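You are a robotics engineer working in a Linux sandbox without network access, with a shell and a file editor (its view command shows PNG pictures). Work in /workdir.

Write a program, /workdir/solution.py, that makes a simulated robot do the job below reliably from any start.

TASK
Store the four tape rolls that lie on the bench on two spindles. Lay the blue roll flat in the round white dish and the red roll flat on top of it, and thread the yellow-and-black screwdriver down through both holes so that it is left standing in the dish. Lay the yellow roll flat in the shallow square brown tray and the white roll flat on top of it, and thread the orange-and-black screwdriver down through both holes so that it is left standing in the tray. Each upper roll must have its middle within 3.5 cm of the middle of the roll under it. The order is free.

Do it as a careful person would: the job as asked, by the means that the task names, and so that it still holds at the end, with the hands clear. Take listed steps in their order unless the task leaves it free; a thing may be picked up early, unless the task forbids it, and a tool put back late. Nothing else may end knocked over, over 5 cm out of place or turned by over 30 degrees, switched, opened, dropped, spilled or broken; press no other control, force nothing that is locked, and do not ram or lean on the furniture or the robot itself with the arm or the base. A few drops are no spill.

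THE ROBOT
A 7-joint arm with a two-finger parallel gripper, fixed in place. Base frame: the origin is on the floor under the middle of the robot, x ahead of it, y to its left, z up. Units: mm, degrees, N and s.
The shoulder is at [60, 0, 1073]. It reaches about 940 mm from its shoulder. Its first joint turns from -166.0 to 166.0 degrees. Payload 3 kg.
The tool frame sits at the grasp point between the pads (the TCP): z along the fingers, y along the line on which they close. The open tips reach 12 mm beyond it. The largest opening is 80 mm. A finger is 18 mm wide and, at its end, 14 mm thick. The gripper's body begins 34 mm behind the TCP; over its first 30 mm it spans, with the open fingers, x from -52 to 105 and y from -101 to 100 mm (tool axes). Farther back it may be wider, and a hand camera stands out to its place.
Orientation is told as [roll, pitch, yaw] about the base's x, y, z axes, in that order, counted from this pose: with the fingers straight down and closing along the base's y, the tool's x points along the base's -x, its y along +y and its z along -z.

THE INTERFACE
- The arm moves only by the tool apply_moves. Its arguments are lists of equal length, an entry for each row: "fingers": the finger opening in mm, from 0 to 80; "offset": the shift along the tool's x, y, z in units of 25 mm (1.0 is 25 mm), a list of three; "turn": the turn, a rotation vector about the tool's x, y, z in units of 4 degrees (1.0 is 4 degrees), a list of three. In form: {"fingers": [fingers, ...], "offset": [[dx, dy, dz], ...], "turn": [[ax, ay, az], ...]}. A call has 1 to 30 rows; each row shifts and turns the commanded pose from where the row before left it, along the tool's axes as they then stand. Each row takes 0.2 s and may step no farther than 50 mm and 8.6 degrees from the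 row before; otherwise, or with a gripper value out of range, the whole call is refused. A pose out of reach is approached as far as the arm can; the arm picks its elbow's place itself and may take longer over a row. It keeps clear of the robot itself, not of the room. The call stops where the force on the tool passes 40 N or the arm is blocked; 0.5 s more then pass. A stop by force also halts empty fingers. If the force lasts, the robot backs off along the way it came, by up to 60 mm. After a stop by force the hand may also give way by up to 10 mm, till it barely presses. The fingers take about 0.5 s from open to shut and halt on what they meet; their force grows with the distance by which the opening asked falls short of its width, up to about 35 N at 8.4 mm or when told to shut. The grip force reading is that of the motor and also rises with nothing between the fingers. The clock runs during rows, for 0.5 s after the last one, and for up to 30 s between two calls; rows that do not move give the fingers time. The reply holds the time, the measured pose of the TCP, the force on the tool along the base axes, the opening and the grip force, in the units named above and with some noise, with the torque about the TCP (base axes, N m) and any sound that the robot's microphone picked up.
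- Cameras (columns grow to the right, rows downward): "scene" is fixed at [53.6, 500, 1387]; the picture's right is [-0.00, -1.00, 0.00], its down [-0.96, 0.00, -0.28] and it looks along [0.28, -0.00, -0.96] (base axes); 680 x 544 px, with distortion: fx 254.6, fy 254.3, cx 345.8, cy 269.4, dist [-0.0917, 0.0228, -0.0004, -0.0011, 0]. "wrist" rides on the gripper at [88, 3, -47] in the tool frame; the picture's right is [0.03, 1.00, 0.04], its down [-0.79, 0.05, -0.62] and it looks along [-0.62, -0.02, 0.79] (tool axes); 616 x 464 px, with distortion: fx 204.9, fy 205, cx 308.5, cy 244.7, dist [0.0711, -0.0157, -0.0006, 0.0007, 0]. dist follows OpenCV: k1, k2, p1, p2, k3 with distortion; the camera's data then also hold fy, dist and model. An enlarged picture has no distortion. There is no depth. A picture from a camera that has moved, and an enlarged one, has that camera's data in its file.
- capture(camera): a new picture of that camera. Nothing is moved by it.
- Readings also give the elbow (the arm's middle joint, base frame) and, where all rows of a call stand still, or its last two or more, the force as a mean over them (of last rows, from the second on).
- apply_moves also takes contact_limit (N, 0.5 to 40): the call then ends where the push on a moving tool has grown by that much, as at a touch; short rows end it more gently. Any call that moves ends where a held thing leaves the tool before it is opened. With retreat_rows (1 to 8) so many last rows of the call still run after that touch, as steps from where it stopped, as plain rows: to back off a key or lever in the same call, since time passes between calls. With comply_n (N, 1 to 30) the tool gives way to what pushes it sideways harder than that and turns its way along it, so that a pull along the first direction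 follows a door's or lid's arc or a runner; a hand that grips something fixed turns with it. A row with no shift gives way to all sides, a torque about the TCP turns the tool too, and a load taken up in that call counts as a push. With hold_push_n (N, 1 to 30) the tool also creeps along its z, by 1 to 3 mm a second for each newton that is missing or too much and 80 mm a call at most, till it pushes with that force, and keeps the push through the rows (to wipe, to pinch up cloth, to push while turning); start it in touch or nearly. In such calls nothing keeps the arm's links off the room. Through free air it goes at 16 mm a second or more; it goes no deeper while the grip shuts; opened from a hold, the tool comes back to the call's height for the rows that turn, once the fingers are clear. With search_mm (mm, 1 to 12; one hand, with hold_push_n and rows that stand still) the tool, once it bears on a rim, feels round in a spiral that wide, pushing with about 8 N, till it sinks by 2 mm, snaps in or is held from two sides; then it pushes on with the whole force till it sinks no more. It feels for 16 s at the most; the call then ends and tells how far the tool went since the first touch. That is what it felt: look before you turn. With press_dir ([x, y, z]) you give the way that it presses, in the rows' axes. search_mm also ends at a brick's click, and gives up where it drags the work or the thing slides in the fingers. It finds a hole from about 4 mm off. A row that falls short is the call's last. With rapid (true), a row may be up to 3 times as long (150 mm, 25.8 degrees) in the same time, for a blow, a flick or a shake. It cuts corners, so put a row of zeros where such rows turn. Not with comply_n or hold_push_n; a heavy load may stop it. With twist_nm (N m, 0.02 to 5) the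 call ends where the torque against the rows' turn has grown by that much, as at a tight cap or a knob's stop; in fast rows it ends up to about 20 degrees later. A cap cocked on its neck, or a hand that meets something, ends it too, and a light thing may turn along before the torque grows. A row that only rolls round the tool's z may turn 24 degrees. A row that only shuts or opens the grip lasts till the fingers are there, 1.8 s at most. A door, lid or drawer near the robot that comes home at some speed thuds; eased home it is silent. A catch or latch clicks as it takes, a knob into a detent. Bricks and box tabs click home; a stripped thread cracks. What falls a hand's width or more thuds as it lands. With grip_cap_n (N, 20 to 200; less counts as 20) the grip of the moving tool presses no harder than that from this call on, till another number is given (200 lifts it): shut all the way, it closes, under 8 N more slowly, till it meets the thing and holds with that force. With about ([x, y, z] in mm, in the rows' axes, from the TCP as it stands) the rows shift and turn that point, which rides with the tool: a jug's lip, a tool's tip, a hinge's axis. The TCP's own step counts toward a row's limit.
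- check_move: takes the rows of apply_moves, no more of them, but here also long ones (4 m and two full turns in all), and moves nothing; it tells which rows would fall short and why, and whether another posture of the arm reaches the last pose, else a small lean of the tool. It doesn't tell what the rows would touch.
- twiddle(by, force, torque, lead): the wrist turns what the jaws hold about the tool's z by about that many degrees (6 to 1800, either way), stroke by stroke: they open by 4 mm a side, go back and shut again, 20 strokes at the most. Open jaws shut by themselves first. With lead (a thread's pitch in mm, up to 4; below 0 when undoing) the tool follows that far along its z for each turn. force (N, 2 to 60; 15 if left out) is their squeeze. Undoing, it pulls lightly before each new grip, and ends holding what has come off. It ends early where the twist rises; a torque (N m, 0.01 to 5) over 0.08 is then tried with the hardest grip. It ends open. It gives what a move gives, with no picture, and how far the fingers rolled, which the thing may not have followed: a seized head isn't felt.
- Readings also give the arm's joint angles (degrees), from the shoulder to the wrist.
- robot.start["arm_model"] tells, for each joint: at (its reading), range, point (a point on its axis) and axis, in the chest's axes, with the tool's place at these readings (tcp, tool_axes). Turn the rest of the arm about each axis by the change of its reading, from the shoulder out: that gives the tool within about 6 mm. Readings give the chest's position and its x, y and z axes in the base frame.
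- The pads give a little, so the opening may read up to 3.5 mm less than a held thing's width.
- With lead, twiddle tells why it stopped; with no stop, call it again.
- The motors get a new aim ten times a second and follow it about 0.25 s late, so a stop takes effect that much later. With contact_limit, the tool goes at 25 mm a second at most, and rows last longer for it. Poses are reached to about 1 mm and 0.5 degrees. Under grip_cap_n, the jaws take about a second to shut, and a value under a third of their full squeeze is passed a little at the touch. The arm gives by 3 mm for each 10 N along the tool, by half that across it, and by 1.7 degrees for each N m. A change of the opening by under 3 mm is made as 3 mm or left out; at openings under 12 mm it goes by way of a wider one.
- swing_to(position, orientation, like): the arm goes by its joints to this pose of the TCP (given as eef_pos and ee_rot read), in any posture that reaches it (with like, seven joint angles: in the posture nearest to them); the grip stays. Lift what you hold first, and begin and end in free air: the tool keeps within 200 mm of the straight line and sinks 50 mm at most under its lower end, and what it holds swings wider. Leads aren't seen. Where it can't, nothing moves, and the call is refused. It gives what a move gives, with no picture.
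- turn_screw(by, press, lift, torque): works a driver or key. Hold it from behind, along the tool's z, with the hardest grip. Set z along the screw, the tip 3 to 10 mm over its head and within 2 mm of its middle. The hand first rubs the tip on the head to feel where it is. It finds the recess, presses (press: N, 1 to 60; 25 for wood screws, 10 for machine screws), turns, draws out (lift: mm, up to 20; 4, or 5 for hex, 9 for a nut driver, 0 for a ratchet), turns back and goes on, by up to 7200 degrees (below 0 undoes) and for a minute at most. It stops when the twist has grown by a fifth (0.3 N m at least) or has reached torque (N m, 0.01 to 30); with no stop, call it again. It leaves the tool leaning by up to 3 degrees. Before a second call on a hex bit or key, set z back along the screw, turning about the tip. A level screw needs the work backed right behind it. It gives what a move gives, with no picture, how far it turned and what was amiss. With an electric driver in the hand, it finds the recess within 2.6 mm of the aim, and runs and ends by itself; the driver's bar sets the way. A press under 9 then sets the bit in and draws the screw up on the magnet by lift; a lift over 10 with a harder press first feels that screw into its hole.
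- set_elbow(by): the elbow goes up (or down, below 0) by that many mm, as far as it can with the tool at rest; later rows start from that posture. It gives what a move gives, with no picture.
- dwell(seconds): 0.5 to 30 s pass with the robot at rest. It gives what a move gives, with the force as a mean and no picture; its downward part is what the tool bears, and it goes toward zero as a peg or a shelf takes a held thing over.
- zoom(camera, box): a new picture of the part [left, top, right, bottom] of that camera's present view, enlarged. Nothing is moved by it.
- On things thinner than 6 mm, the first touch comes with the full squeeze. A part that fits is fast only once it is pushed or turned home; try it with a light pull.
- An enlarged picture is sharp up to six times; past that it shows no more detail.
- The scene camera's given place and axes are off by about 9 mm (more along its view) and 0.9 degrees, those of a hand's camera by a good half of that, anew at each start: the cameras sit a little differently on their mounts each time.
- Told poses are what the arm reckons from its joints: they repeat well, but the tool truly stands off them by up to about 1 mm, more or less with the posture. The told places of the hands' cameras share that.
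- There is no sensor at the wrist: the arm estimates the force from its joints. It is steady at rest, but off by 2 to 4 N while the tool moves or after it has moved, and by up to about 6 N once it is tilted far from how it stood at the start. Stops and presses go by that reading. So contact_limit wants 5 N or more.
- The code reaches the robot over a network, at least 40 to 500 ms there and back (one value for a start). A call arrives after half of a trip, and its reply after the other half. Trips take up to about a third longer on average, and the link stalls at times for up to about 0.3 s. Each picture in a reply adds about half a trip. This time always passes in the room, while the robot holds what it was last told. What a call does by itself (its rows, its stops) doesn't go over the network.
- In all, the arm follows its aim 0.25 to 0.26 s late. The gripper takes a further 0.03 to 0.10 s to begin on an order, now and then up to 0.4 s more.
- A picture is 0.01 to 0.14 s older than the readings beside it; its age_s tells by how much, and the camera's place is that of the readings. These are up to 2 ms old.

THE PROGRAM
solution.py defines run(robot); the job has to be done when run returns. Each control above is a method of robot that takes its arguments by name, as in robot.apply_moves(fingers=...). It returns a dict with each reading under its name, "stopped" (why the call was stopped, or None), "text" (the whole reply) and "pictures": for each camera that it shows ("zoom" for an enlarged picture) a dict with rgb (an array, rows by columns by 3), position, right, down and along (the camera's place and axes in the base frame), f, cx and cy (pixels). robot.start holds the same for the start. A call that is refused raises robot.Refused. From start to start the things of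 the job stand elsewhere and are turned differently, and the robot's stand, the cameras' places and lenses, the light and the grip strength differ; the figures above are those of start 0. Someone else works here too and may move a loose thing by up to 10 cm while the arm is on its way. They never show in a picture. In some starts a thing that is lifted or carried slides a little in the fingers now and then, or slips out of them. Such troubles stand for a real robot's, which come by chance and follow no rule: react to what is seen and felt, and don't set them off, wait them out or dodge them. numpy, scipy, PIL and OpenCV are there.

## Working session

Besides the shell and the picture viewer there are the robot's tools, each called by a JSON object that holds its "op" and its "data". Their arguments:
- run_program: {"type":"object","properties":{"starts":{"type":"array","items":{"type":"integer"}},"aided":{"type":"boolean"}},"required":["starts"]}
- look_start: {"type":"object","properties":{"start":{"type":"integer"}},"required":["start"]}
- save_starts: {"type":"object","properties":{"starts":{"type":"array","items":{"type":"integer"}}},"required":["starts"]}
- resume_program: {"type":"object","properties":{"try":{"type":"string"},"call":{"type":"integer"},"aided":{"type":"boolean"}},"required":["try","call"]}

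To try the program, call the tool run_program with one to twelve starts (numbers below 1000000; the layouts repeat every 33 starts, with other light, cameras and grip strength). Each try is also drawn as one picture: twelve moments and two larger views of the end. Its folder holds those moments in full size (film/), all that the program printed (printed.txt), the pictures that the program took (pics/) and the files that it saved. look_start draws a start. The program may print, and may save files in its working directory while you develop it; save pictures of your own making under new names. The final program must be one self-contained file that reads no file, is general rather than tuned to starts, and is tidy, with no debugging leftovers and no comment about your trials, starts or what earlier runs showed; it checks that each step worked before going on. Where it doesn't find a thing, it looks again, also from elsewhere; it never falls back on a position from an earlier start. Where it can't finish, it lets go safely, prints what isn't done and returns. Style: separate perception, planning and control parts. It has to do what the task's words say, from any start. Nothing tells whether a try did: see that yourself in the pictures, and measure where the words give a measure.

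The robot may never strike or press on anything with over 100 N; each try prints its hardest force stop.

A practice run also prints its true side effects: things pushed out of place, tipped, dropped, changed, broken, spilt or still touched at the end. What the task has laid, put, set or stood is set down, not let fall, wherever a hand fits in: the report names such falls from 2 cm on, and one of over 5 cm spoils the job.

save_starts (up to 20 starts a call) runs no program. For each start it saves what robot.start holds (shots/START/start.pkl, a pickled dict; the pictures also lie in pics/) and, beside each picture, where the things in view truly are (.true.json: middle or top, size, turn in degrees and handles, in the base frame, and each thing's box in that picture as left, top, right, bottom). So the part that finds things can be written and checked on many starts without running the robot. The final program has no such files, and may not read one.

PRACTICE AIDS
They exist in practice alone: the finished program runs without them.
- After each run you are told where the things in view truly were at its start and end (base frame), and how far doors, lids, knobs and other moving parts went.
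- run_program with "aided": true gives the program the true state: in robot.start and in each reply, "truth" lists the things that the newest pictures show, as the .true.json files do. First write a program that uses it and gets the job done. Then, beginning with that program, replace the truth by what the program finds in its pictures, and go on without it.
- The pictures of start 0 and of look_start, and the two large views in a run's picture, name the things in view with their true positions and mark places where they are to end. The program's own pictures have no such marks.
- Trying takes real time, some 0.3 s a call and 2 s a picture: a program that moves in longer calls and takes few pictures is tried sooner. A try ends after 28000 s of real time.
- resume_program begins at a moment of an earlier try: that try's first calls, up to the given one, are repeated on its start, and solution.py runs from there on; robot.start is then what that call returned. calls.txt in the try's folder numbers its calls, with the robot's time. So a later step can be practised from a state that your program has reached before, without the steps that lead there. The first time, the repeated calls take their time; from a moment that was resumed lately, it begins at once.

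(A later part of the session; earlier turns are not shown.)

```bash
cd /workdir && wc -l src/*.py dev/tail.py && cat src/a_head.py src/b1_view.py
```

```text
  150 src/a_head.py
  118 src/b1_view.py
  189 src/b2_shapes.py
   86 src/b3_search.py
  250 src/b4_scene.py
   72 src/c_kin.py
  356 src/d_plan.py
  110 src/e_ctrl.py
  346 src/f_job.py
   68 dev/tail.py
 1745 total
"""Stack four tape rolls in pairs and stand a screwdriver through each pair.

Parts, in order: the things and their geometry, perception, planning, control, the job.
Lengths are in mm and angles in degrees; positions are in the robot's base frame.
"""
from collections import Counter, namedtuple
from contextlib import suppress
from copy import copy
from itertools import product

import cv2
import numpy as np
from scipy.optimize import least_squares
from scipy.spatial import cKDTree
from scipy.spatial.transform import Rotation
from scipy.stats import gmean

# ======================================================================================
# The things and their geometry
# ======================================================================================

Spindle = namedtuple("Spindle", "holder lower upper driver")
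DISH, TRAY = "white dish", "brown tray"
SPINDLES = (Spindle(DISH, "blue roll", "red roll", "yellow screwdriver"),
            Spindle(TRAY, "yellow roll", "white roll", "orange screwdriver"))
ROLLS = tuple(name for s in SPINDLES for name in (s.lower, s.upper))
DRIVERS = tuple(s.driver for s in SPINDLES)
THINGS = ROLLS + (DISH, TRAY) + DRIVERS
ROUND_THINGS = ROLLS + (DISH,)
SPINDLE_OF = {name: s for s in SPINDLES for name in s}
BELOW = {name: under for s in SPINDLES for under, name in zip(s, s[1:])}

ROLL_RADIUS, ROLL_HEIGHT, BORE_RADIUS, WALL_MIDDLE = 52.0, 48.0, 36.5, 43.5
CORE_RADIUS = 38.2                              # of the card core's upper edge
DISH_RADIUS, DISH_HEIGHT = 54.5, 24.0
TRAY_HALF, TRAY_HEIGHT, TRAY_WALL = np.array([79.7, 69.7]), 30.0, 2.6
SEAT_HEIGHT = {DISH: DISH_HEIGHT, TRAY: 3.5, **dict.fromkeys(ROLLS, ROLL_HEIGHT)}   # of a roll laid on it
FLOOR_HEIGHT = {DISH: 8.0, TRAY: 3.5}           # where the screwdriver's tip comes to stand
DRIVER_LENGTH = dict(zip(DRIVERS, (214.0, 204.0)))
HANDLE_LENGTH = dict(zip(DRIVERS, (107.0, 99.0)))
HANDLE_RADIUS, COLLAR_RADIUS, SHAFT_RADIUS = 16.0, 13.5, 3.0
HANDLE_PROFILE = ((0.0, 6.0), (0.04, 12.5), (0.13, 16.5), (0.5, 16.7), (0.77, 13.3), (0.92, 13.3), (1.0, 10.0))
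BLACK_BAND = (0.17, 0.763)                      # like the profile, in shares of the handle's length
CAPS = ((0.15, 17.5), (0.89, 13.0))             # middles and radii of the handle's coloured ends

UP = np.array([0.0, 0.0, 1.0])
FINGERS_DOWN = np.diag([-1.0, 1.0, -1.0])


class Setback(Exception):
    """A step has not gone as planned; the job looks again and goes on from what it finds."""


class OutOfReach(Setback):
    """The planner has found no pose or path for a step."""


class Frame:
    """A rigid placement.

    Rolls, dish and tray have their origin in the middle of the underside and z up;
    a screwdriver has it at the butt, with x towards the tip.
    """

    def __init__(self, origin, axes=None):
        self.origin = np.array(origin, float)
        self.axes = np.eye(3) if axes is None else np.array(axes, float)

    def __matmul__(self, other):
        return Frame(self.place(other.origin), self.axes @ other.axes)

    def place(self, points):
        return np.asarray(points, float) @ self.axes.T + self.origin

    def local(self, points):
        return (np.asarray(points, float) - self.origin) @ self.axes

    def inverse(self):
        return Frame(-self.origin @ self.axes, self.axes.T)

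    def tilt(self):
        return float(np.degrees(np.arccos(np.clip(self.axes[2, 2], -1, 1))))


def turn(vector):
    """Rotation matrix of a rotation vector."""
    return Rotation.from_rotvec(vector, degrees=True).as_matrix()


def lying(name, place, yaw=0.0):
    """The frame of a thing that lies on a level surface at `place`."""
    frame = Frame(place, turn(yaw * UP))
    return frame @ Frame(HANDLE_RADIUS * UP, turn([0, 2.1, 0])) if name in DRIVERS else frame


def heading(angle):
    """Level unit vector(s) at that angle from the x axis."""
    angle = np.radians(angle)
    return np.stack([np.cos(angle), np.sin(angle), np.zeros_like(angle)], -1)


def bearing(vector):
    return float(np.degrees(np.arctan2(vector[1], vector[0])))


def wrap(angle, middle=0.0):
    """The same angle within half a turn of `middle`."""
    return (angle - middle + 180.0) % 360.0 - 180.0 + middle


def unit(vector):
    return vector / np.maximum(np.linalg.norm(vector, axis=-1, keepdims=True), 1e-9)


def hinge(value):
    return np.maximum(value, 0.0)


def level_distance(a, b):
    return float(np.hypot(a[0] - b[0], a[1] - b[1]))


def make_pose(position, yaw, pitch=0.0, roll=0.0):
    """A tool pose [x, y, z, yaw, roll, pitch].

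    With all angles zero the fingers point down and the camera looks along +x. Pitch swings
    the fingers back about the line on which they close, roll swings them to the left.
    """
    return np.array([*position, yaw, roll, pitch], float)


def pose_axes(poses):
    poses = np.asarray(poses)
    turns = Rotation.from_euler("ZXY", poses[..., 3:].reshape(-1, 3), degrees=True)
    return turns.as_matrix().reshape(poses.shape[:-1] + (3, 3)) @ FINGERS_DOWN


def pose_frame(pose):
    return Frame(pose[:3], pose_axes(pose))


def frame_pose(frame, near_yaw):
    yaw, roll, pitch = Rotation.from_matrix(frame.axes @ FINGERS_DOWN).as_euler("ZXY", degrees=True)
    return make_pose(frame.origin, wrap(yaw, near_yaw), pitch, roll)


def shifted(pose, offset):
    return np.concatenate([pose[:3] + offset, pose[3:]])


# ======================================================================================
# Perception
# ======================================================================================

# A picture of the hand camera, and the corners of each convex body that the hand held before it.
Shot = namedtuple("Shot", "picture screens")


class View:
    """A shot made ready for measuring; `mount` corrects the told place of its camera."""

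    def __init__(self, shot, mount):
        picture = shot.picture
        axes = np.column_stack([picture["right"], picture["down"], picture["along"]])
        self.told = Frame(picture["position"], Rotation.from_matrix(axes).as_matrix())
        self.camera = self.told @ mount
        self.focus = np.array([picture["f"], picture.get("fy", picture["f"])])
        self.centre = np.array([picture["cx"], picture["cy"]]) - 0.5
        self.distortion = np.array(picture.get("dist", np.zeros(5)), float)
        self.rgb = cv2.GaussianBlur(np.asarray(picture["rgb"], np.float32), (0, 0), 0.6)
        self.clear = np.pad(np.ones(np.subtract(self.rgb.shape[:2], 4), np.float32), 2)
        self.lowest = -np.inf
        self._hide(shot.screens)

    def _hide(self, screens):
        for corners in screens:
            pixels = np.clip(self.project(corners), -9999, 9999).astype(np.int32)
            cv2.fillConvexPoly(self.clear, cv2.convexHull(pixels), 0.0)

    def without(self, screens=(), lowest=-np.inf):
        """The same view, less what further screens hide and what lies under a height."""
        view = copy(self)
        view.clear, view.lowest = self.clear.copy(), lowest
        view._hide(screens)
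        return view

    def project(self, points):
        x, y, depth = np.moveaxis(self.camera.local(points), -1, 0)
        x, y = x / np.maximum(depth, 1.0), y / np.maximum(depth, 1.0)
        k1, k2, p1, p2, k3 = self.distortion
        square = np.minimum(x * x + y * y, 4.0)
        factor = 1 + square * (k1 + square * (k2 + square * k3)) + np.clip(2 * (p1 * y + p2 * x), -0.1, 0.1)
        return np.stack([x * factor + p2 * square, y * factor + p1 * square], -1) * self.focus + self.centre

    def colours(self, points):
        """The colours in the direction of points [..., 3], and which of them are in clear view."""
        shape = points.shape[:-1]
        pixels = np.clip(self.project(points), -9, 9999).reshape(len(points), -1, 2).astype(np.float32)
        rgb = cv2.remap(self.rgb, pixels, None, cv2.INTER_LINEAR, borderMode=cv2.BORDER_REPLICATE)
        clear = cv2.remap(self.clear, pixels, None, cv2.INTER_LINEAR) > 0.99
        return rgb.reshape(*shape, 3), clear.reshape(shape) & (points[..., 2] > self.lowest)


def level_grid(frame, x_range, y_range, step):
    """Points [rows, columns, 3] in the frame's xy plane; x runs along the columns."""
    x, y = np.meshgrid(np.arange(*x_range, step), np.arange(*y_range, step))
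    return frame.place(np.dstack([x, y, np.zeros_like(x)]))


# ---- depth from a moving camera ----

def fine_detail(view, grid):
    """The view's detail on a grid, free of exposure and soft shadows; a fourth channel tells what is in view."""
    rgb, clear = view.colours(grid)
    fine, coarse = (cv2.GaussianBlur(np.log(rgb + 18.0), (0, 0), sigma) for sigma in (0.7, 2.0))
    return np.dstack([fine - coarse, cv2.erode(clear.astype(np.float32), np.ones((7, 7)))])


def local_energy(detail):
    return cv2.GaussianBlur(cv2.transform(detail * detail, np.float32([[1, 1, 1, 0]])), (0, 0), 2.0)


def stereo_points(views):
    """Points on edges and texture, from views that differ from the first by a level shift."""
    camera, depth, step = views[0].camera, 400.0, 2.0
    plane = Frame(camera.origin - depth * UP, turn(bearing(camera.axes[:, 2]) * UP))
    grid = level_grid(plane, (-80, 900), (-660, 660), step)
    reference, *others = (fine_detail(view, grid) for view in views)
    energy = local_energy(reference)
    baselines = [((view.camera.origin - camera.origin) @ plane.axes)[:2] / step for view in views[1:]]
    pace = 0.6 / np.linalg.norm(baselines[0])
    scales = np.arange(0.6, 2.7, pace)                      # the plane's depth over a point's
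    costs = np.zeros((len(scales), *energy.shape), np.float32)
    for (cost, scale), (other, baseline) in product(zip(costs, scales), zip(others, baselines)):
        moved = cv2.warpAffine(other, np.column_stack([np.eye(2), (scale - 1) * baseline]), energy.shape[::-1])
        mismatch = local_energy(moved - reference) / (energy + local_energy(moved) + 1e-6)
        cost += np.where(moved[..., 3] > 0.99, mismatch, 0.4) / len(others)
    best = costs[1:-1].argmin(0).astype(np.int16) + 1
    before, least, after = (np.take_along_axis(costs, best[None] + k, 0)[0] for k in (-1, 0, 1))
    costs[np.abs(np.arange(len(costs), dtype=np.int16)[:, None, None] - best) <= 5] = np.inf
    sure = ((reference[..., 3] > 0.99) & (least < np.minimum(before, after)) & (least < 0.3)
            & (costs.min(0) > 1.3 * least + 0.05))
    sure = cv2.filterSpeckles(np.where(sure, best, -9).astype(np.int16), -9, 40, 1)[0] > 0
    scale = scales[best[sure]] + pace * (before - after)[sure] / (before + after - 2 * least)[sure] / 2
    return camera.origin + (grid[sure] - camera.origin) / scale[:, None]


def commonest_height(points):
    heights = np.sort(points[:, 2])
    ends = np.searchsorted(heights, heights + 12.0)
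    first = np.argmax(ends - np.arange(len(heights)))
    return float(np.median(heights[first:ends[first]]))


def thinned(points, cell, least):
    """The middles of the cells that hold at least that many points."""
    cells, counts = np.unique(np.floor(points / cell), axis=0, return_counts=True)
    return (cells[counts >= least] + 0.5) * cell


def obstacle_points(points):
    """The points thinned out, less stray ones, and with the gaps between neighbours bridged."""
    points = thinned(points, 10.0, 6)
    points = points[cKDTree(points).query_ball_point(points, 45.0, return_length=True) >= 7]
    pairs = cKDTree(points).query_pairs(140.0, output_type="ndarray")
    return np.vstack([points, thinned(points[pairs].mean(1), 10.0, 4)])
```

```bash
cd /workdir && cat src/b2_shapes.py
```

```text
# ---- what the things look like ----

PAINTS = {  # hue, its tolerance, range of saturation, range of brightness against the surroundings
    "blue": (222, 25, (0.35, 1.0), (0.0, 9.0)),
    "red": (-1, 13, (0.50, 1.0), (0.0, 9.0)),
    "yellow": (52, 14, (0.36, 1.0), (0.5, 9.0)),
    "orange": (18, 11, (0.45, 1.0), (0.5, 9.0)),
    "brown": (29, 11, (0.45, 1.0), (0.0, 9.0)),
    "card": (25, 25, (0.35, 1.0), (0.0, 1.0)),
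    "white": (0, 180, (0.0, 0.33), (1.0, 9.0)),
    "black": (0, 180, (0.0, 0.40), (0.0, 0.6)),
}

# Points on a thing's edges, the directions across and along them, the number of the edge that each
# belongs to, its patches (pairs of a paint and some points that have it), and whether it is dark,
# so that the picture grows lighter across each edge.
Looks = namedtuple("Looks", "edges across along numbers patches dark")


def paint_match(paint, rgb, surroundings):
    """From 0 to 1: how well each colour passes for that paint."""
    hsv = cv2.cvtColor(rgb.reshape(1, -1, 3), cv2.COLOR_RGB2HSV).reshape(rgb.shape)
    hue, tolerance, saturations, brightnesses = PAINTS[paint]
    brightness = hsv[..., 2] / (surroundings + 1.0)
    misses = (hinge(np.abs(wrap(hsv[..., 0] - hue)) - tolerance) / 8,
              np.abs(hsv[..., 1] - np.clip(hsv[..., 1], *saturations)) / 0.14,
              np.abs(brightness - np.clip(brightness, *brightnesses)) / 0.25)
    return hinge(1 - sum(misses))


def circle(radius, height, count=60):
    angles = np.arange(count) * 360.0 / count
    return radius * heading(angles) + height * UP, heading(angles), heading(angles + 90)


def straight(points, across, along):
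    return points, np.broadcast_to(across, points.shape), np.broadcast_to(along, points.shape)


def joined(edges):
    return [np.vstack(parts) for parts in zip(*edges)]


def part_of(edge, chosen):
    return [part[chosen] for part in edge]


def roll_looks(paint, eye, held):
    core, rim, foot = circle(CORE_RADIUS, ROLL_HEIGHT), circle(ROLL_RADIUS, ROLL_HEIGHT), circle(ROLL_RADIUS, 0)
    near = rim[1] @ eye > ROLL_RADIUS
    wall = circle(ROLL_RADIUS, ROLL_HEIGHT - 14)[0][rim[1] @ eye > ROLL_RADIUS + eye[2] / 8]
    if held:
        return [part_of(core, core[1] @ eye > 0), part_of(foot, near), part_of(rim, rim[1] @ eye > -15)], []
    face = circle((ROLL_RADIUS + CORE_RADIUS) / 2, ROLL_HEIGHT, 30)[0]
    bore = circle(BORE_RADIUS, ROLL_HEIGHT - 14, 30)[0]
    return ([core, part_of(rim, ~near)],
            [(paint, face if paint == "white" else np.vstack([face, wall])), ("card", bore[np.argsort(bore @ eye)[:10]])])


def dish_looks(paint):
    return ([circle(DISH_RADIUS, DISH_HEIGHT, 90)],
            [(paint, np.vstack([circle(radius, DISH_HEIGHT, 10)[0] for radius in (14, 30, 47)]))])


def tray_looks(paint, eye):
    edges = []
    for across, along in zip(*circle(1, 0, 4)[1:]):
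        foot = (across + np.linspace(-0.93, 0.93, 20)[:, None] * along) * [*TRAY_HALF, 0]
        rim = foot + TRAY_HEIGHT * UP
        if (eye - foot[0]) @ across > 0:
            edges.append(joined([straight(foot, across, along), straight(rim[::3], -across, along)]))
        else:
            edges.append(straight(rim - TRAY_WALL * across, across, along))
    return edges, [(paint, level_grid(Frame(TRAY_HEIGHT * UP), (-66, 67), (-55, 56), 22).reshape(-1, 3))]


def driver_looks(paint, eye, handle, length):
    axis, front = heading(0.0), unit(eye * [0, 1, 1])
    side = np.cross(axis, front)

    def skin(shares, angles):
        shares, angles = (a.reshape(-1, 1) for a in np.meshgrid(shares, np.radians(angles)))
        radii = np.interp(shares, *zip(*HANDLE_PROFILE))
        return shares * handle * axis + radii * (np.cos(angles) * front + np.sin(angles) * side)

    edges = []
    for sign, border, (share, radius) in zip((-1, 1), BLACK_BAND, CAPS):
        ray = unit(share * handle * axis - eye)
        ahead = sign * unit(axis - ray[0] * ray)
        ball = Frame(share * handle * axis, np.column_stack([ahead, side, ray]))
        points, across, along = part_of(circle(radius, 0, 24), np.arange(-6, 7))
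        edges += [(ball.place(points), -across @ ball.axes.T, along @ ball.axes.T),
                  straight(skin(border, np.linspace(-35, 35, 8)), ahead, side)]
    shaft = np.linspace(handle + 12, length - 8, 10)[:, None] * axis
    shaft = shaft[(np.linalg.norm(np.cross(ball.origin - eye, unit(shaft - eye)), axis=1) > radius + 2) | (ray[0] < 0)]
    graze = np.degrees(np.arccos(HANDLE_RADIUS / max(eye @ front, HANDLE_RADIUS)))
    edges += [straight(points, sign * side, axis) for sign in (-1, 1)
              for points in (skin(np.linspace(0.2, 0.72, 12), sign * graze), shaft + 2.5 * sign * side)]
    return [joined(edges)], [(paint, skin(0.09, (-50, -30, 30, 50))),
                             ("black", skin(np.linspace(0.26, 0.66, 6), (-40, 0, 40))),
                             (paint, skin((0.83, 0.9), (-40, -15, 15, 40)))]


def looks(name, eye, held=False):
    """The look of a thing from `eye`, all in the thing's own frame."""
    paint = name.split()[0]
    if name in DRIVERS:
        edges, patches = driver_looks(paint, eye, HANDLE_LENGTH[name], DRIVER_LENGTH[name])
    elif name in ROLLS:
        edges, patches = roll_looks(paint, eye, held)
    else:
        edges, patches = dish_looks(paint) if name == DISH else tray_looks(paint, eye)
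    numbers = np.repeat(np.arange(len(edges)), [len(edge[0]) for edge in edges])
    return Looks(*joined(edges), numbers, patches, name == TRAY)


# ---- fitting a thing to a picture ----

# Ways in which a thing may move: 0 to 2 are shifts along x, y and z, 3 to 5 turns about them.
SLIDE, SLIDE_AND_SPIN, SHIFT, BETWEEN_PADS, ANY_MOTION = (0, 1), (0, 1, 5), (0, 1, 2), (0, 1, 2, 4, 5), range(6)

Sighting = namedtuple("Sighting", "score frame seen")


def contrast(change, only_lighter=False):
    return np.linalg.norm(hinge(change) if only_lighter else change, axis=-1)


def trace_edges(look, frame, view, reach):
    """For each edge point: how far off the picture has its edge, how clear that is, and if it is in view."""
    offsets = np.linspace(-reach, reach, 33)
    lines = look.edges[:, None] + offsets[:, None] * look.across[:, None]
    rgb, clear = view.colours(frame.place([lines + aside * look.along[:, None] for aside in (-2.0, 0.0, 2.0)]))
    across = contrast(np.gradient(rgb.mean(0), offsets, axis=1), look.dark)
    along = contrast(rgb[2] - rgb[0]) / 4.0
    across, along = (cv2.GaussianBlur(slopes, (7, 1), 1.3) for slopes in (across, along))
    first, last = (view.project(frame.place(lines[:, end])) for end in (0, -1))
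    pixel = 2 * reach / (np.linalg.norm(last - first, axis=1) + 1.0)
    sharpness = (across - 2 * along) * (np.clip(pixel, 0.8, 2.0) / (rgb[1].max((1, 2)) + 30))[:, None]
    crest = (across[:, 1:-1] >= across[:, :-2]) & (across[:, 1:-1] > across[:, 2:])
    peaks, offsets = hinge(sharpness[:, 1:-1]) * crest, offsets[1:-1]
    best = (peaks * np.exp(-(offsets / reach) ** 2)).argmax(1)
    seen = clear[1, :, 10:-10].all(1)
    return offsets[best], seen * np.clip((peaks[np.arange(len(best)), best] - 0.015) / 0.06, 0, 1), seen


def fit(name, frame, view, freedom, tool=None):
    """Moves the frame, in the ways that `freedom` allows, until the thing's edges lie on the picture's.

    The ways are along and about the base's axes, or the tool's if that holds the thing.
    """
    eye, lever = view.camera.origin, 50.0
    ways = np.kron(np.eye(2), tool.axes if tool else np.eye(3))[:, freedom]
    for reach in (12.0 if name in DRIVERS else 9.0, 8.0, 6.0, 5.0, 3.5, 3.5)[2 if tool else 0:]:
        look = looks(name, frame.local(eye), bool(tool))
        offsets, strength, _ = trace_edges(look, frame, view, reach)
        points = frame.place(look.edges)
        found = frame.place(look.edges + offsets[:, None] * look.across)
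        normals = unit(np.cross(found - eye, look.along @ frame.axes.T))
        misses = ((found - points) * normals).sum(1)
        pivot = points.mean(0)
        effects = np.hstack([normals, np.cross(points - pivot, normals) / lever]) @ ways
        weights = strength
        for spread in (reach / 2, reach / 4, reach / 6, reach / 6):
            weighted = effects.T * weights
            change = np.linalg.solve(weighted @ effects + 0.02 * np.eye(len(freedom)), weighted @ misses)
            weights = strength / (1 + ((misses - effects @ change) / spread) ** 2)
        motion = ways @ np.clip(change, -12, 12)
        spin = turn(np.degrees(motion[3:] / lever))
        frame = Frame(pivot + motion[:3] + spin @ (frame.origin - pivot), spin @ frame.axes)
    return frame


def rate(name, frame, view, held=False):
    """How well the picture bears out each edge and patch of the thing, and how much of it is in view."""
    look = looks(name, frame.local(view.camera.origin), held)
    offsets, clearness, seen = trace_edges(look, frame, view, 6.0)
    borne_out = np.bincount(look.numbers, clearness / (1 + (offsets / 2.2) ** 4))
    edge_scores = (borne_out + 0.5) / (np.bincount(look.numbers, seen) + 1.5)
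    around = level_grid(Frame(frame.place(look.edges.mean(0))), (-100, 101), (-100, 101), 20)
    surroundings = np.median(view.colours(around)[0].max(2))
    paint_scores = []
    for paint, points in look.patches:
        rgb, clear = view.colours(frame.place(points))
        paint_scores.append((paint_match(paint, rgb, surroundings) @ clear + 0.1) / (clear.sum() + 0.15))
    rate.last = gmean(edge_scores), paint_scores, surroundings  #DEV
    return Sighting(gmean(edge_scores) * np.prod(paint_scores) ** 0.7, frame, seen.mean())
```

```bash
cd /workdir && cat src/b3_search.py src/b4_scene.py
```

```text
# ---- searching a picture ----

def edge_layers(rgb, only_lighter):
    """How clear an edge each pixel has, for sixteen directions across it."""
    brightness = cv2.dilate(rgb.max(2), None)[..., None] + 30
    slope_x, slope_y = (cv2.Sobel(rgb, -1, *order) / brightness for order in ((1, 0), (0, 1)))
    slopes = np.array([contrast(slope_x * x + slope_y * y, only_lighter)
                       for x, y, _ in np.float32(heading(np.arange(16) * 22.5))])
    return np.clip(1.5 * (slopes - 2 * np.maximum(np.roll(slopes, 4, 0), np.roll(slopes, -4, 0))), 0, 1)


def likely_places(name, view, middle, radius):
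    """Where within `radius` of `middle`, and at its height, the thing may be lying flat."""
    step, margin = 2.5, 48
    look = looks(name, 1000 * UP)
    anchor = (look.edges.min(0) + look.edges.max(0)) / 2 * [1, 1, 0]
    span = (-radius - margin * step, radius + (margin + 0.5) * step)
    face = lying(name, 0 * UP).place(look.edges)[:, 2].mean() * UP
    grid = level_grid(Frame(middle + face), span, span, step)
    rgb, clear = view.colours(grid)
    edges = edge_layers(rgb, look.dark)
    if name == TRAY:        # its outline is the rim on the far sides and the foot on the near ones
        edges = np.maximum(edges, edge_layers(view.colours(grid - face)[0], look.dark))
    patches = [patch for patch in look.patches if patch[0] != "card"]
    layers = dict(enumerate(edges))
    for paint in dict(patches):
        layers[paint] = paint_match(paint, rgb, cv2.blur(rgb.max(2), (81, 81)))
    layers = {key: cv2.GaussianBlur(np.where(clear, layer, 0.2).astype(np.float32), (0, 0), 0.7)
              for key, layer in layers.items()}
    size = len(grid) - 2 * margin

    def tally(points, keys, yaw):
        total = np.zeros((size, size), np.float32)
        for (x, y, _), key in zip(np.rint((points - anchor) @ turn(yaw * UP).T / step).astype(int) + margin, keys):
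            total += layers[key][y:y + size, x:x + size]
        return total / len(points)

    best, best_yaw = np.zeros((2, size, size), np.float32)
    directions = np.array([bearing(across) for across in look.across])
    for yaw in range(0, 360 if name in DRIVERS else 180 if name == TRAY else 1, 6):
        score = tally(look.edges, np.rint((directions + yaw) / 22.5).astype(int) % 16, yaw)
        for paint, points in patches:
            score *= 0.15 + 0.85 * tally(points, [paint] * len(points), yaw)
        best_yaw[score > best] = yaw
        best = np.maximum(best, score)
    peaks = np.argwhere((best == cv2.dilate(best, np.ones((7, 7)))) & (best > 0.06))
    places = []
    for peak in sorted(map(tuple, peaks), key=lambda peak: -best[peak])[:5]:
        yaw = best_yaw[peak]
        places.append(lying(name, grid[margin:, margin:][peak] - face - turn(yaw * UP) @ anchor, yaw))
    return places


def search(name, view, middle, radius):
    """Sightings of the thing lying flat near `middle`."""
    return [rate(name, fit(name, place, view, SLIDE_AND_SPIN), view)
            for place in likely_places(name, view, middle, radius)]


def leaning(name, tip, rim, toward):
    """The frame of a screwdriver that stands on `tip` and leans on one side of the bore round `rim`."""
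    axis = rim + (BORE_RADIUS - SHAFT_RADIUS) * heading(toward) - tip
    if np.linalg.norm(axis) > DRIVER_LENGTH[name] - HANDLE_LENGTH[name]:
        axis -= (COLLAR_RADIUS - SHAFT_RADIUS) / unit(axis)[2] * heading(toward)
    axis = unit(axis)
    axes = turn(bearing(-axis) * UP) @ turn([0, np.degrees(np.arcsin(axis[2])), 0])
    return Frame(tip + DRIVER_LENGTH[name] * axis, axes)


def search_standing(name, view, floor, rim):
    """The best sighting of a screwdriver that stands in a bore."""
    view = view.without(lowest=rim[2] + 3)

    def sighting(stance):
        tip = np.append(stance[:2], 0) / max(np.hypot(*stance[:2]) / BORE_RADIUS, 1)
        return rate(name, leaning(name, floor + tip, rim, stance[2]), view)

    stances = [np.append(out * heading(toward + aside)[:2], toward) for toward in np.arange(0, 360, 15.0)
               for out, aside in ((0, 0), (14, 0), (-16, 0), (-33, 0), (-22, 55), (-22, -55))]
    stance = max(stances, key=lambda stance: sighting(stance).score)
    for pace in (7.0, 5.0, 3.0, 2.0):
        stance = max(stance + pace * np.array(list(product((-1, 0, 1), repeat=3))),
                     key=lambda stance: sighting(stance).score)
    return rate(name, fit(name, sighting(stance).frame, view, SLIDE), view)


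# ---- calibration ----

def fit_mount(marks, bench):
    """The hand camera's true mount and the bench's height.

    Each mark is the name of a round thing, a view, and where that view puts the middle of its rim.
    """
    landmarks, rays = [], []
    for name, view, point in marks:
        near = [k for k, (other, place) in enumerate(landmarks) if other == name and level_distance(place, point) < 32]
        rays.append((near[0] if near else len(landmarks), SEAT_HEIGHT[name], view.told, unit(view.camera.local(point))))
        if not near:
            landmarks.append((name, point))

    def misses(x):
        mount, places = Frame(x[:3], turn(x[3:6])), x[7:].reshape(-1, 2)
        return np.concatenate([x[:3] / 15, x[3:6] / 1.3, [(x[6] - bench) / 40]]
                              + [np.cross(ray, (told @ mount).local([*places[k], x[6] + height]))
                                 for k, height, told, ray in rays])

    x = np.concatenate([np.zeros(6), [bench], *(place[:2] for _, place in landmarks)])
    for loss in ("soft_l1", "cauchy"):
        x = least_squares(misses, x, loss=loss, f_scale=0.8).x
    note('calib', len(marks), x[:7].round(2), np.percentile(abs(misses(x)[7:]), [50, 90, 100]).round(2))  #DEV
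    return Frame(x[:3], turn(x[3:6])), float(x[6])


# ---- what is known of the bench ----

# The least score at which a thing counts as seen; plain things have more look-alikes.
CREDIBLE = {**dict.fromkeys(THINGS, 0.25), **dict.fromkeys(DRIVERS, 0.3), "white roll": 0.45, DISH: 0.5, TRAY: 0.38}
SURVEY_RADIUS = 400.0       # of what a survey's view covers
CLUTTER_HEIGHT = 45.0       # allowed for anywhere on the bench; what is much taller is mapped


def outline(name, frame, margin=2.0):
    """The corners of a convex body round a roll or a screwdriver's handle."""
    if name in ROLLS:
        rings = [circle(ROLL_RADIUS + margin, height, 24)[0] for height in (-margin, ROLL_HEIGHT + margin)]
    else:
        rings = [circle(radius + margin, share * HANDLE_LENGTH[name], 12)[0][:, ::-1] for share, radius in HANDLE_PROFILE]
    return frame.place(np.vstack(rings))


def ahead_of(view):
    """The middle of what a survey's view covers, at the camera's height."""
    return view.camera.origin + 230 * heading(bearing(view.camera.axes[:, 2]))


def middle_of(name, frame):
    """The point of a thing to look at."""
    return frame.place([HANDLE_LENGTH[name] * 0.8, 0, 0] if name in DRIVERS else SEAT_HEIGHT[name] * UP)


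def displacement(name, before, after):
    """How far the part of the thing that has gone farthest lies from where it was."""
    if name in DRIVERS:
        ends = np.outer([0, HANDLE_LENGTH[name]], heading(0.0))
        return float(np.linalg.norm(before.place(ends) - after.place(ends), axis=1).max())
    return float(np.linalg.norm(middle_of(name, before) - middle_of(name, after)))


def merit(sighting):
    return sighting.score * min(sighting.seen / 0.7, 1.0) ** 2


def refit_held(name, held, tool, view):
    """How a held thing lies in the tool's frame now; as before, unless the view shows otherwise."""
    kept, *slid = (rate(name, fit(name, tool @ Frame(sunk * UP, turn([0, tipped, 0])) @ held, view, BETWEEN_PADS, tool),
                        view, held=True)
                   for sunk, tipped in product((0, 6, 12, -6), (0, -7, 7, -14, 14, -22, 22)))
    best = max(slid, key=merit)
    if merit(best) < merit(kept) + 0.15:
        best = kept
    note_held(name, tool, held, best)  #DEV
    noticeable = name in ROLLS or displacement(name, tool @ held, best.frame) > 6
    return tool.inverse() @ best.frame if best.score > 0.3 and noticeable else held


def front_edge(surface):
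    """The frame on the edge of the bench nearest to the robot, with x across the bench."""
    normals = heading(np.arange(0.0, 360.0, 2.0))
    distances = np.percentile(surface @ normals.T, 1.0, axis=0)
    best = np.argmax(distances)
    return Frame(distances[best] * normals[best], turn(bearing(normals[best]) * UP))


class Scene:
    """Where the bench, the things of the job and the tall obstacles have been seen."""

    def __init__(self, fixed_camera, bench):
        self.mount = Frame(0 * UP)
        self.bench = bench
        self.front = None
        self.things = {}
        self.last_seen = {}                     # of things that have been picked up or lost from sight
        self.best_shots = {}                    # of the survey, each with its merit and bench height
        self.roomy_places = []                  # where the rolls lay at first
        self.fixtures = np.array(fixed_camera) + 20.0 * np.array(list(product((-1, 1), repeat=3)))
        self.tall = cKDTree(self.fixtures)

    def view(self, shot):
        return View(shot, self.mount)

    def add_station(self, shots):
        """Takes in the bench's height and the things that these shots show better than any before."""
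        views = [self.view(shot) for shot in shots]
        points = stereo_points(views)
        middle = ahead_of(views[0])
        points = points[np.hypot(*(points - middle).T[:2]) < SURVEY_RADIUS]
        if len(points) < 300:
            return
        middle[2] = commonest_height(points)
        note('station', middle.round(), len(points))  #DEV
        for name in THINGS:
            for sighting in search(name, views[0], middle, SURVEY_RADIUS):
                if merit(sighting) > self.best_shots.get(name, [CREDIBLE[name]])[0]:
                    self.things[name], self.best_shots[name] = sighting.frame, (merit(sighting), shots[0], middle[2])
                    note_seen(name, sighting)  #DEV
        if self.best_shots:
            self.bench = np.median([height for _, _, height in self.best_shots.values()])
        self._map_obstacles(points)

    def calibrate(self, shots):
        marks = []
        for view, name in product(map(self.view, shots), set(ROUND_THINGS) & set(self.things)):
            for rough in sorted(search(name, view, self.things[name].origin, 60.0), key=merit)[-1:]:
                sighting = rate(name, fit(name, rough.frame, view, SHIFT), view)
                middle = middle_of(name, sighting.frame)
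                if sighting.seen > 0.9 and sighting.score > 0.45 and unit(view.camera.origin - middle)[2] > 0.55:
                    marks.append((name, view, middle))
        self.mount, self.bench = fit_mount(marks, self.bench)

    def take_stock(self, series):
        """Goes through the survey's shots again with the calibrated camera."""
        self.tall = cKDTree(self.fixtures)
        clouds = [stereo_points([self.view(shot) for shot in shots]) for shots in series]
        for points in clouds:
            self._map_obstacles(points)
        points = np.vstack(clouds)
        self.front = front_edge(thinned(points[np.abs(points[:, 2] - self.bench) < 5] * [1, 1, 0], 12.0, 10))
        note('front', self.front.origin.round(), round(bearing(self.front.origin)))  #DEV
        for name in self.best_shots:
            self.forget(name)
        for name, (_, shot, _) in self.best_shots.items():
            self.update(name, self.view(shot), radius=60.0)
        self.roomy_places = [np.append(self.things[name].origin[:2], self.bench) for name in ROLLS if name in self.things]

    def _map_obstacles(self, points):
        tall = obstacle_points(points[points[:, 2] > self.bench + CLUTTER_HEIGHT + 25])
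        self.tall = cKDTree(np.vstack([self.tall.data, tall]))

    def forget(self, name, hint=None):
        frame = self.things.pop(name, None)
        self.last_seen[name] = hint or frame or self.last_seen.get(name)

    def seat(self, name):
        """Where the middle of a roll's underside belongs."""
        return middle_of(BELOW[name], self.things[BELOW[name]])

    def bore(self, name):
        """For a screwdriver: the middle of the floor inside its rolls, and of their upper rim."""
        spindle = SPINDLE_OF[name]
        floor = np.append(self.things[spindle.lower].origin[:2], self.bench + FLOOR_HEIGHT[spindle.holder])
        return floor, middle_of(spindle.upper, self.things[spindle.upper])

    def in_place(self, name):
        """Whether the thing, and all that belongs under it, is where the job wants it."""
        if name not in self.things or name not in BELOW:
            return name in self.things
        if not self.in_place(BELOW[name]):
            return False
        frame = self.things[name]
        if name in ROLLS:
            offset = frame.origin - self.seat(name)
            return (np.hypot(*offset[:2]) < (12 if BELOW[name] == DISH else 28) and abs(offset[2]) < 8
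                    and frame.tilt() < 7)
        floor, rim = self.bore(name)
        tip = frame.place([DRIVER_LENGTH[name], 0, 0])
        return (level_distance(tip, floor) < BORE_RADIUS and abs(tip[2] - floor[2]) < 15
                and np.hypot(*frame.local(rim)[1:]) < BORE_RADIUS + 5 and -frame.axes[2, 0] > np.cos(np.radians(28)))

    def lying_on(self, name):
        """The things that lie or stand on this one, from the top down."""
        if name in DRIVERS or name not in self.things:
            return []
        middle = middle_of(name, self.things[name])
        others = {other: middle_of(other, frame) for other, frame in self.things.items()}
        return sorted((other for other, place in others.items()
                       if level_distance(place, middle) < 70 and place[2] > middle[2] + 25),
                      key=lambda other: -others[other][2])

    def _level(self, name, place):
        """The height nearest to `place` at which the thing could be lying flat."""
        levels = np.zeros(1)
        if name in ROLLS:
            in_tray = TRAY in self.things and level_distance(place, self.things[TRAY].origin) < 35
            levels = np.add.outer([SEAT_HEIGHT[TRAY] * in_tray, DISH_HEIGHT], [0, ROLL_HEIGHT]).ravel()
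        return self.bench + levels[np.argmin(np.abs(self.bench + levels - place[2]))]

    def _settled(self, name, frame, view):
        """The thing fitted from that frame on: lying flat, unless the picture clearly shows otherwise."""
        free = rate(name, fit(name, frame, view, ANY_MOTION if name in BELOW else SLIDE_AND_SPIN), view)
        eye, middle = view.camera.origin, middle_of(name, free.frame)
        flat = lying(name, self._level(name, free.frame.origin) * UP, bearing(free.frame.axes[:, 0]))
        wanted = middle_of(name, flat)
        flat.origin += eye + (middle - eye) * (wanted[2] - eye[2]) / (middle[2] - eye[2]) - wanted
        flat = rate(name, fit(name, flat, view, SLIDE_AND_SPIN), view)
        return free if free.seen > 0.6 and free.score > 1.25 * flat.score + 0.05 else flat

    def _search(self, name, view, middle, radius):
        levels = (0.0, DISH_HEIGHT, ROLL_HEIGHT, DISH_HEIGHT + ROLL_HEIGHT) if name in ROLLS else (0.0,)
        rough = [sighting for level in levels
                 for sighting in search(name, view, np.append(middle[:2], self.bench + level), radius)]
        sightings = [self._settled(name, sighting.frame, view) for sighting in sorted(rough, key=merit)[-3:]]
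        if name in DRIVERS and self.in_place(BELOW[name]) and level_distance(middle, self.bore(name)[1]) < radius:
            sightings.append(search_standing(name, view, *self.bore(name)))
        return max(sightings, key=merit, default=None)

    def update(self, name, view, middle=None, radius=130.0):
        """Looks for the thing where it was, then round `middle`; returns whether it has been seen."""
        before = self.things.get(name)
        view = view.without([outline(other, self.things[other]) for other in self.lying_on(name)])
        if middle is None:
            middle = middle_of(name, before or self.last_seen[name])
        best = self._search(name, view, middle, radius)
        if best and merit(best) < CREDIBLE[name]:
            best = None
        if before:
            again = rate(name, fit(name, before, view, SLIDE_AND_SPIN), view)
            note(' again', name, round(again.score, 2), round(again.seen, 2), round(displacement(name, before, again.frame), 1), 'best', best and '%.2f %.2f' % (best.score, best.seen))  #DEV
            if (again.seen > 0.2 and again.score > CREDIBLE[name] and displacement(name, before, again.frame) < 5
                    and not (best and merit(best) > 0.8 * again.score)):
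                best = again
        if best:
            self._put(name, best.frame, view)
        note_seen(name, best)  #DEV
        return bool(best)

    def _put(self, name, frame, view):
        """A roll that has been moved and still lies as high has taken along what bears it."""
        stacked = name in ROLLS and self.in_place(name)
        before, self.things[name] = self.things.get(name), frame
        if stacked and level_distance(frame.origin, before.origin) > 22 and abs(frame.origin - before.origin)[2] < 5:
            if BELOW[name] == TRAY:
                self.update(TRAY, view)
            else:
                self._put(BELOW[name], Frame((frame.origin - before.origin) * [1, 1, 0]) @ self.things[BELOW[name]], view)
```

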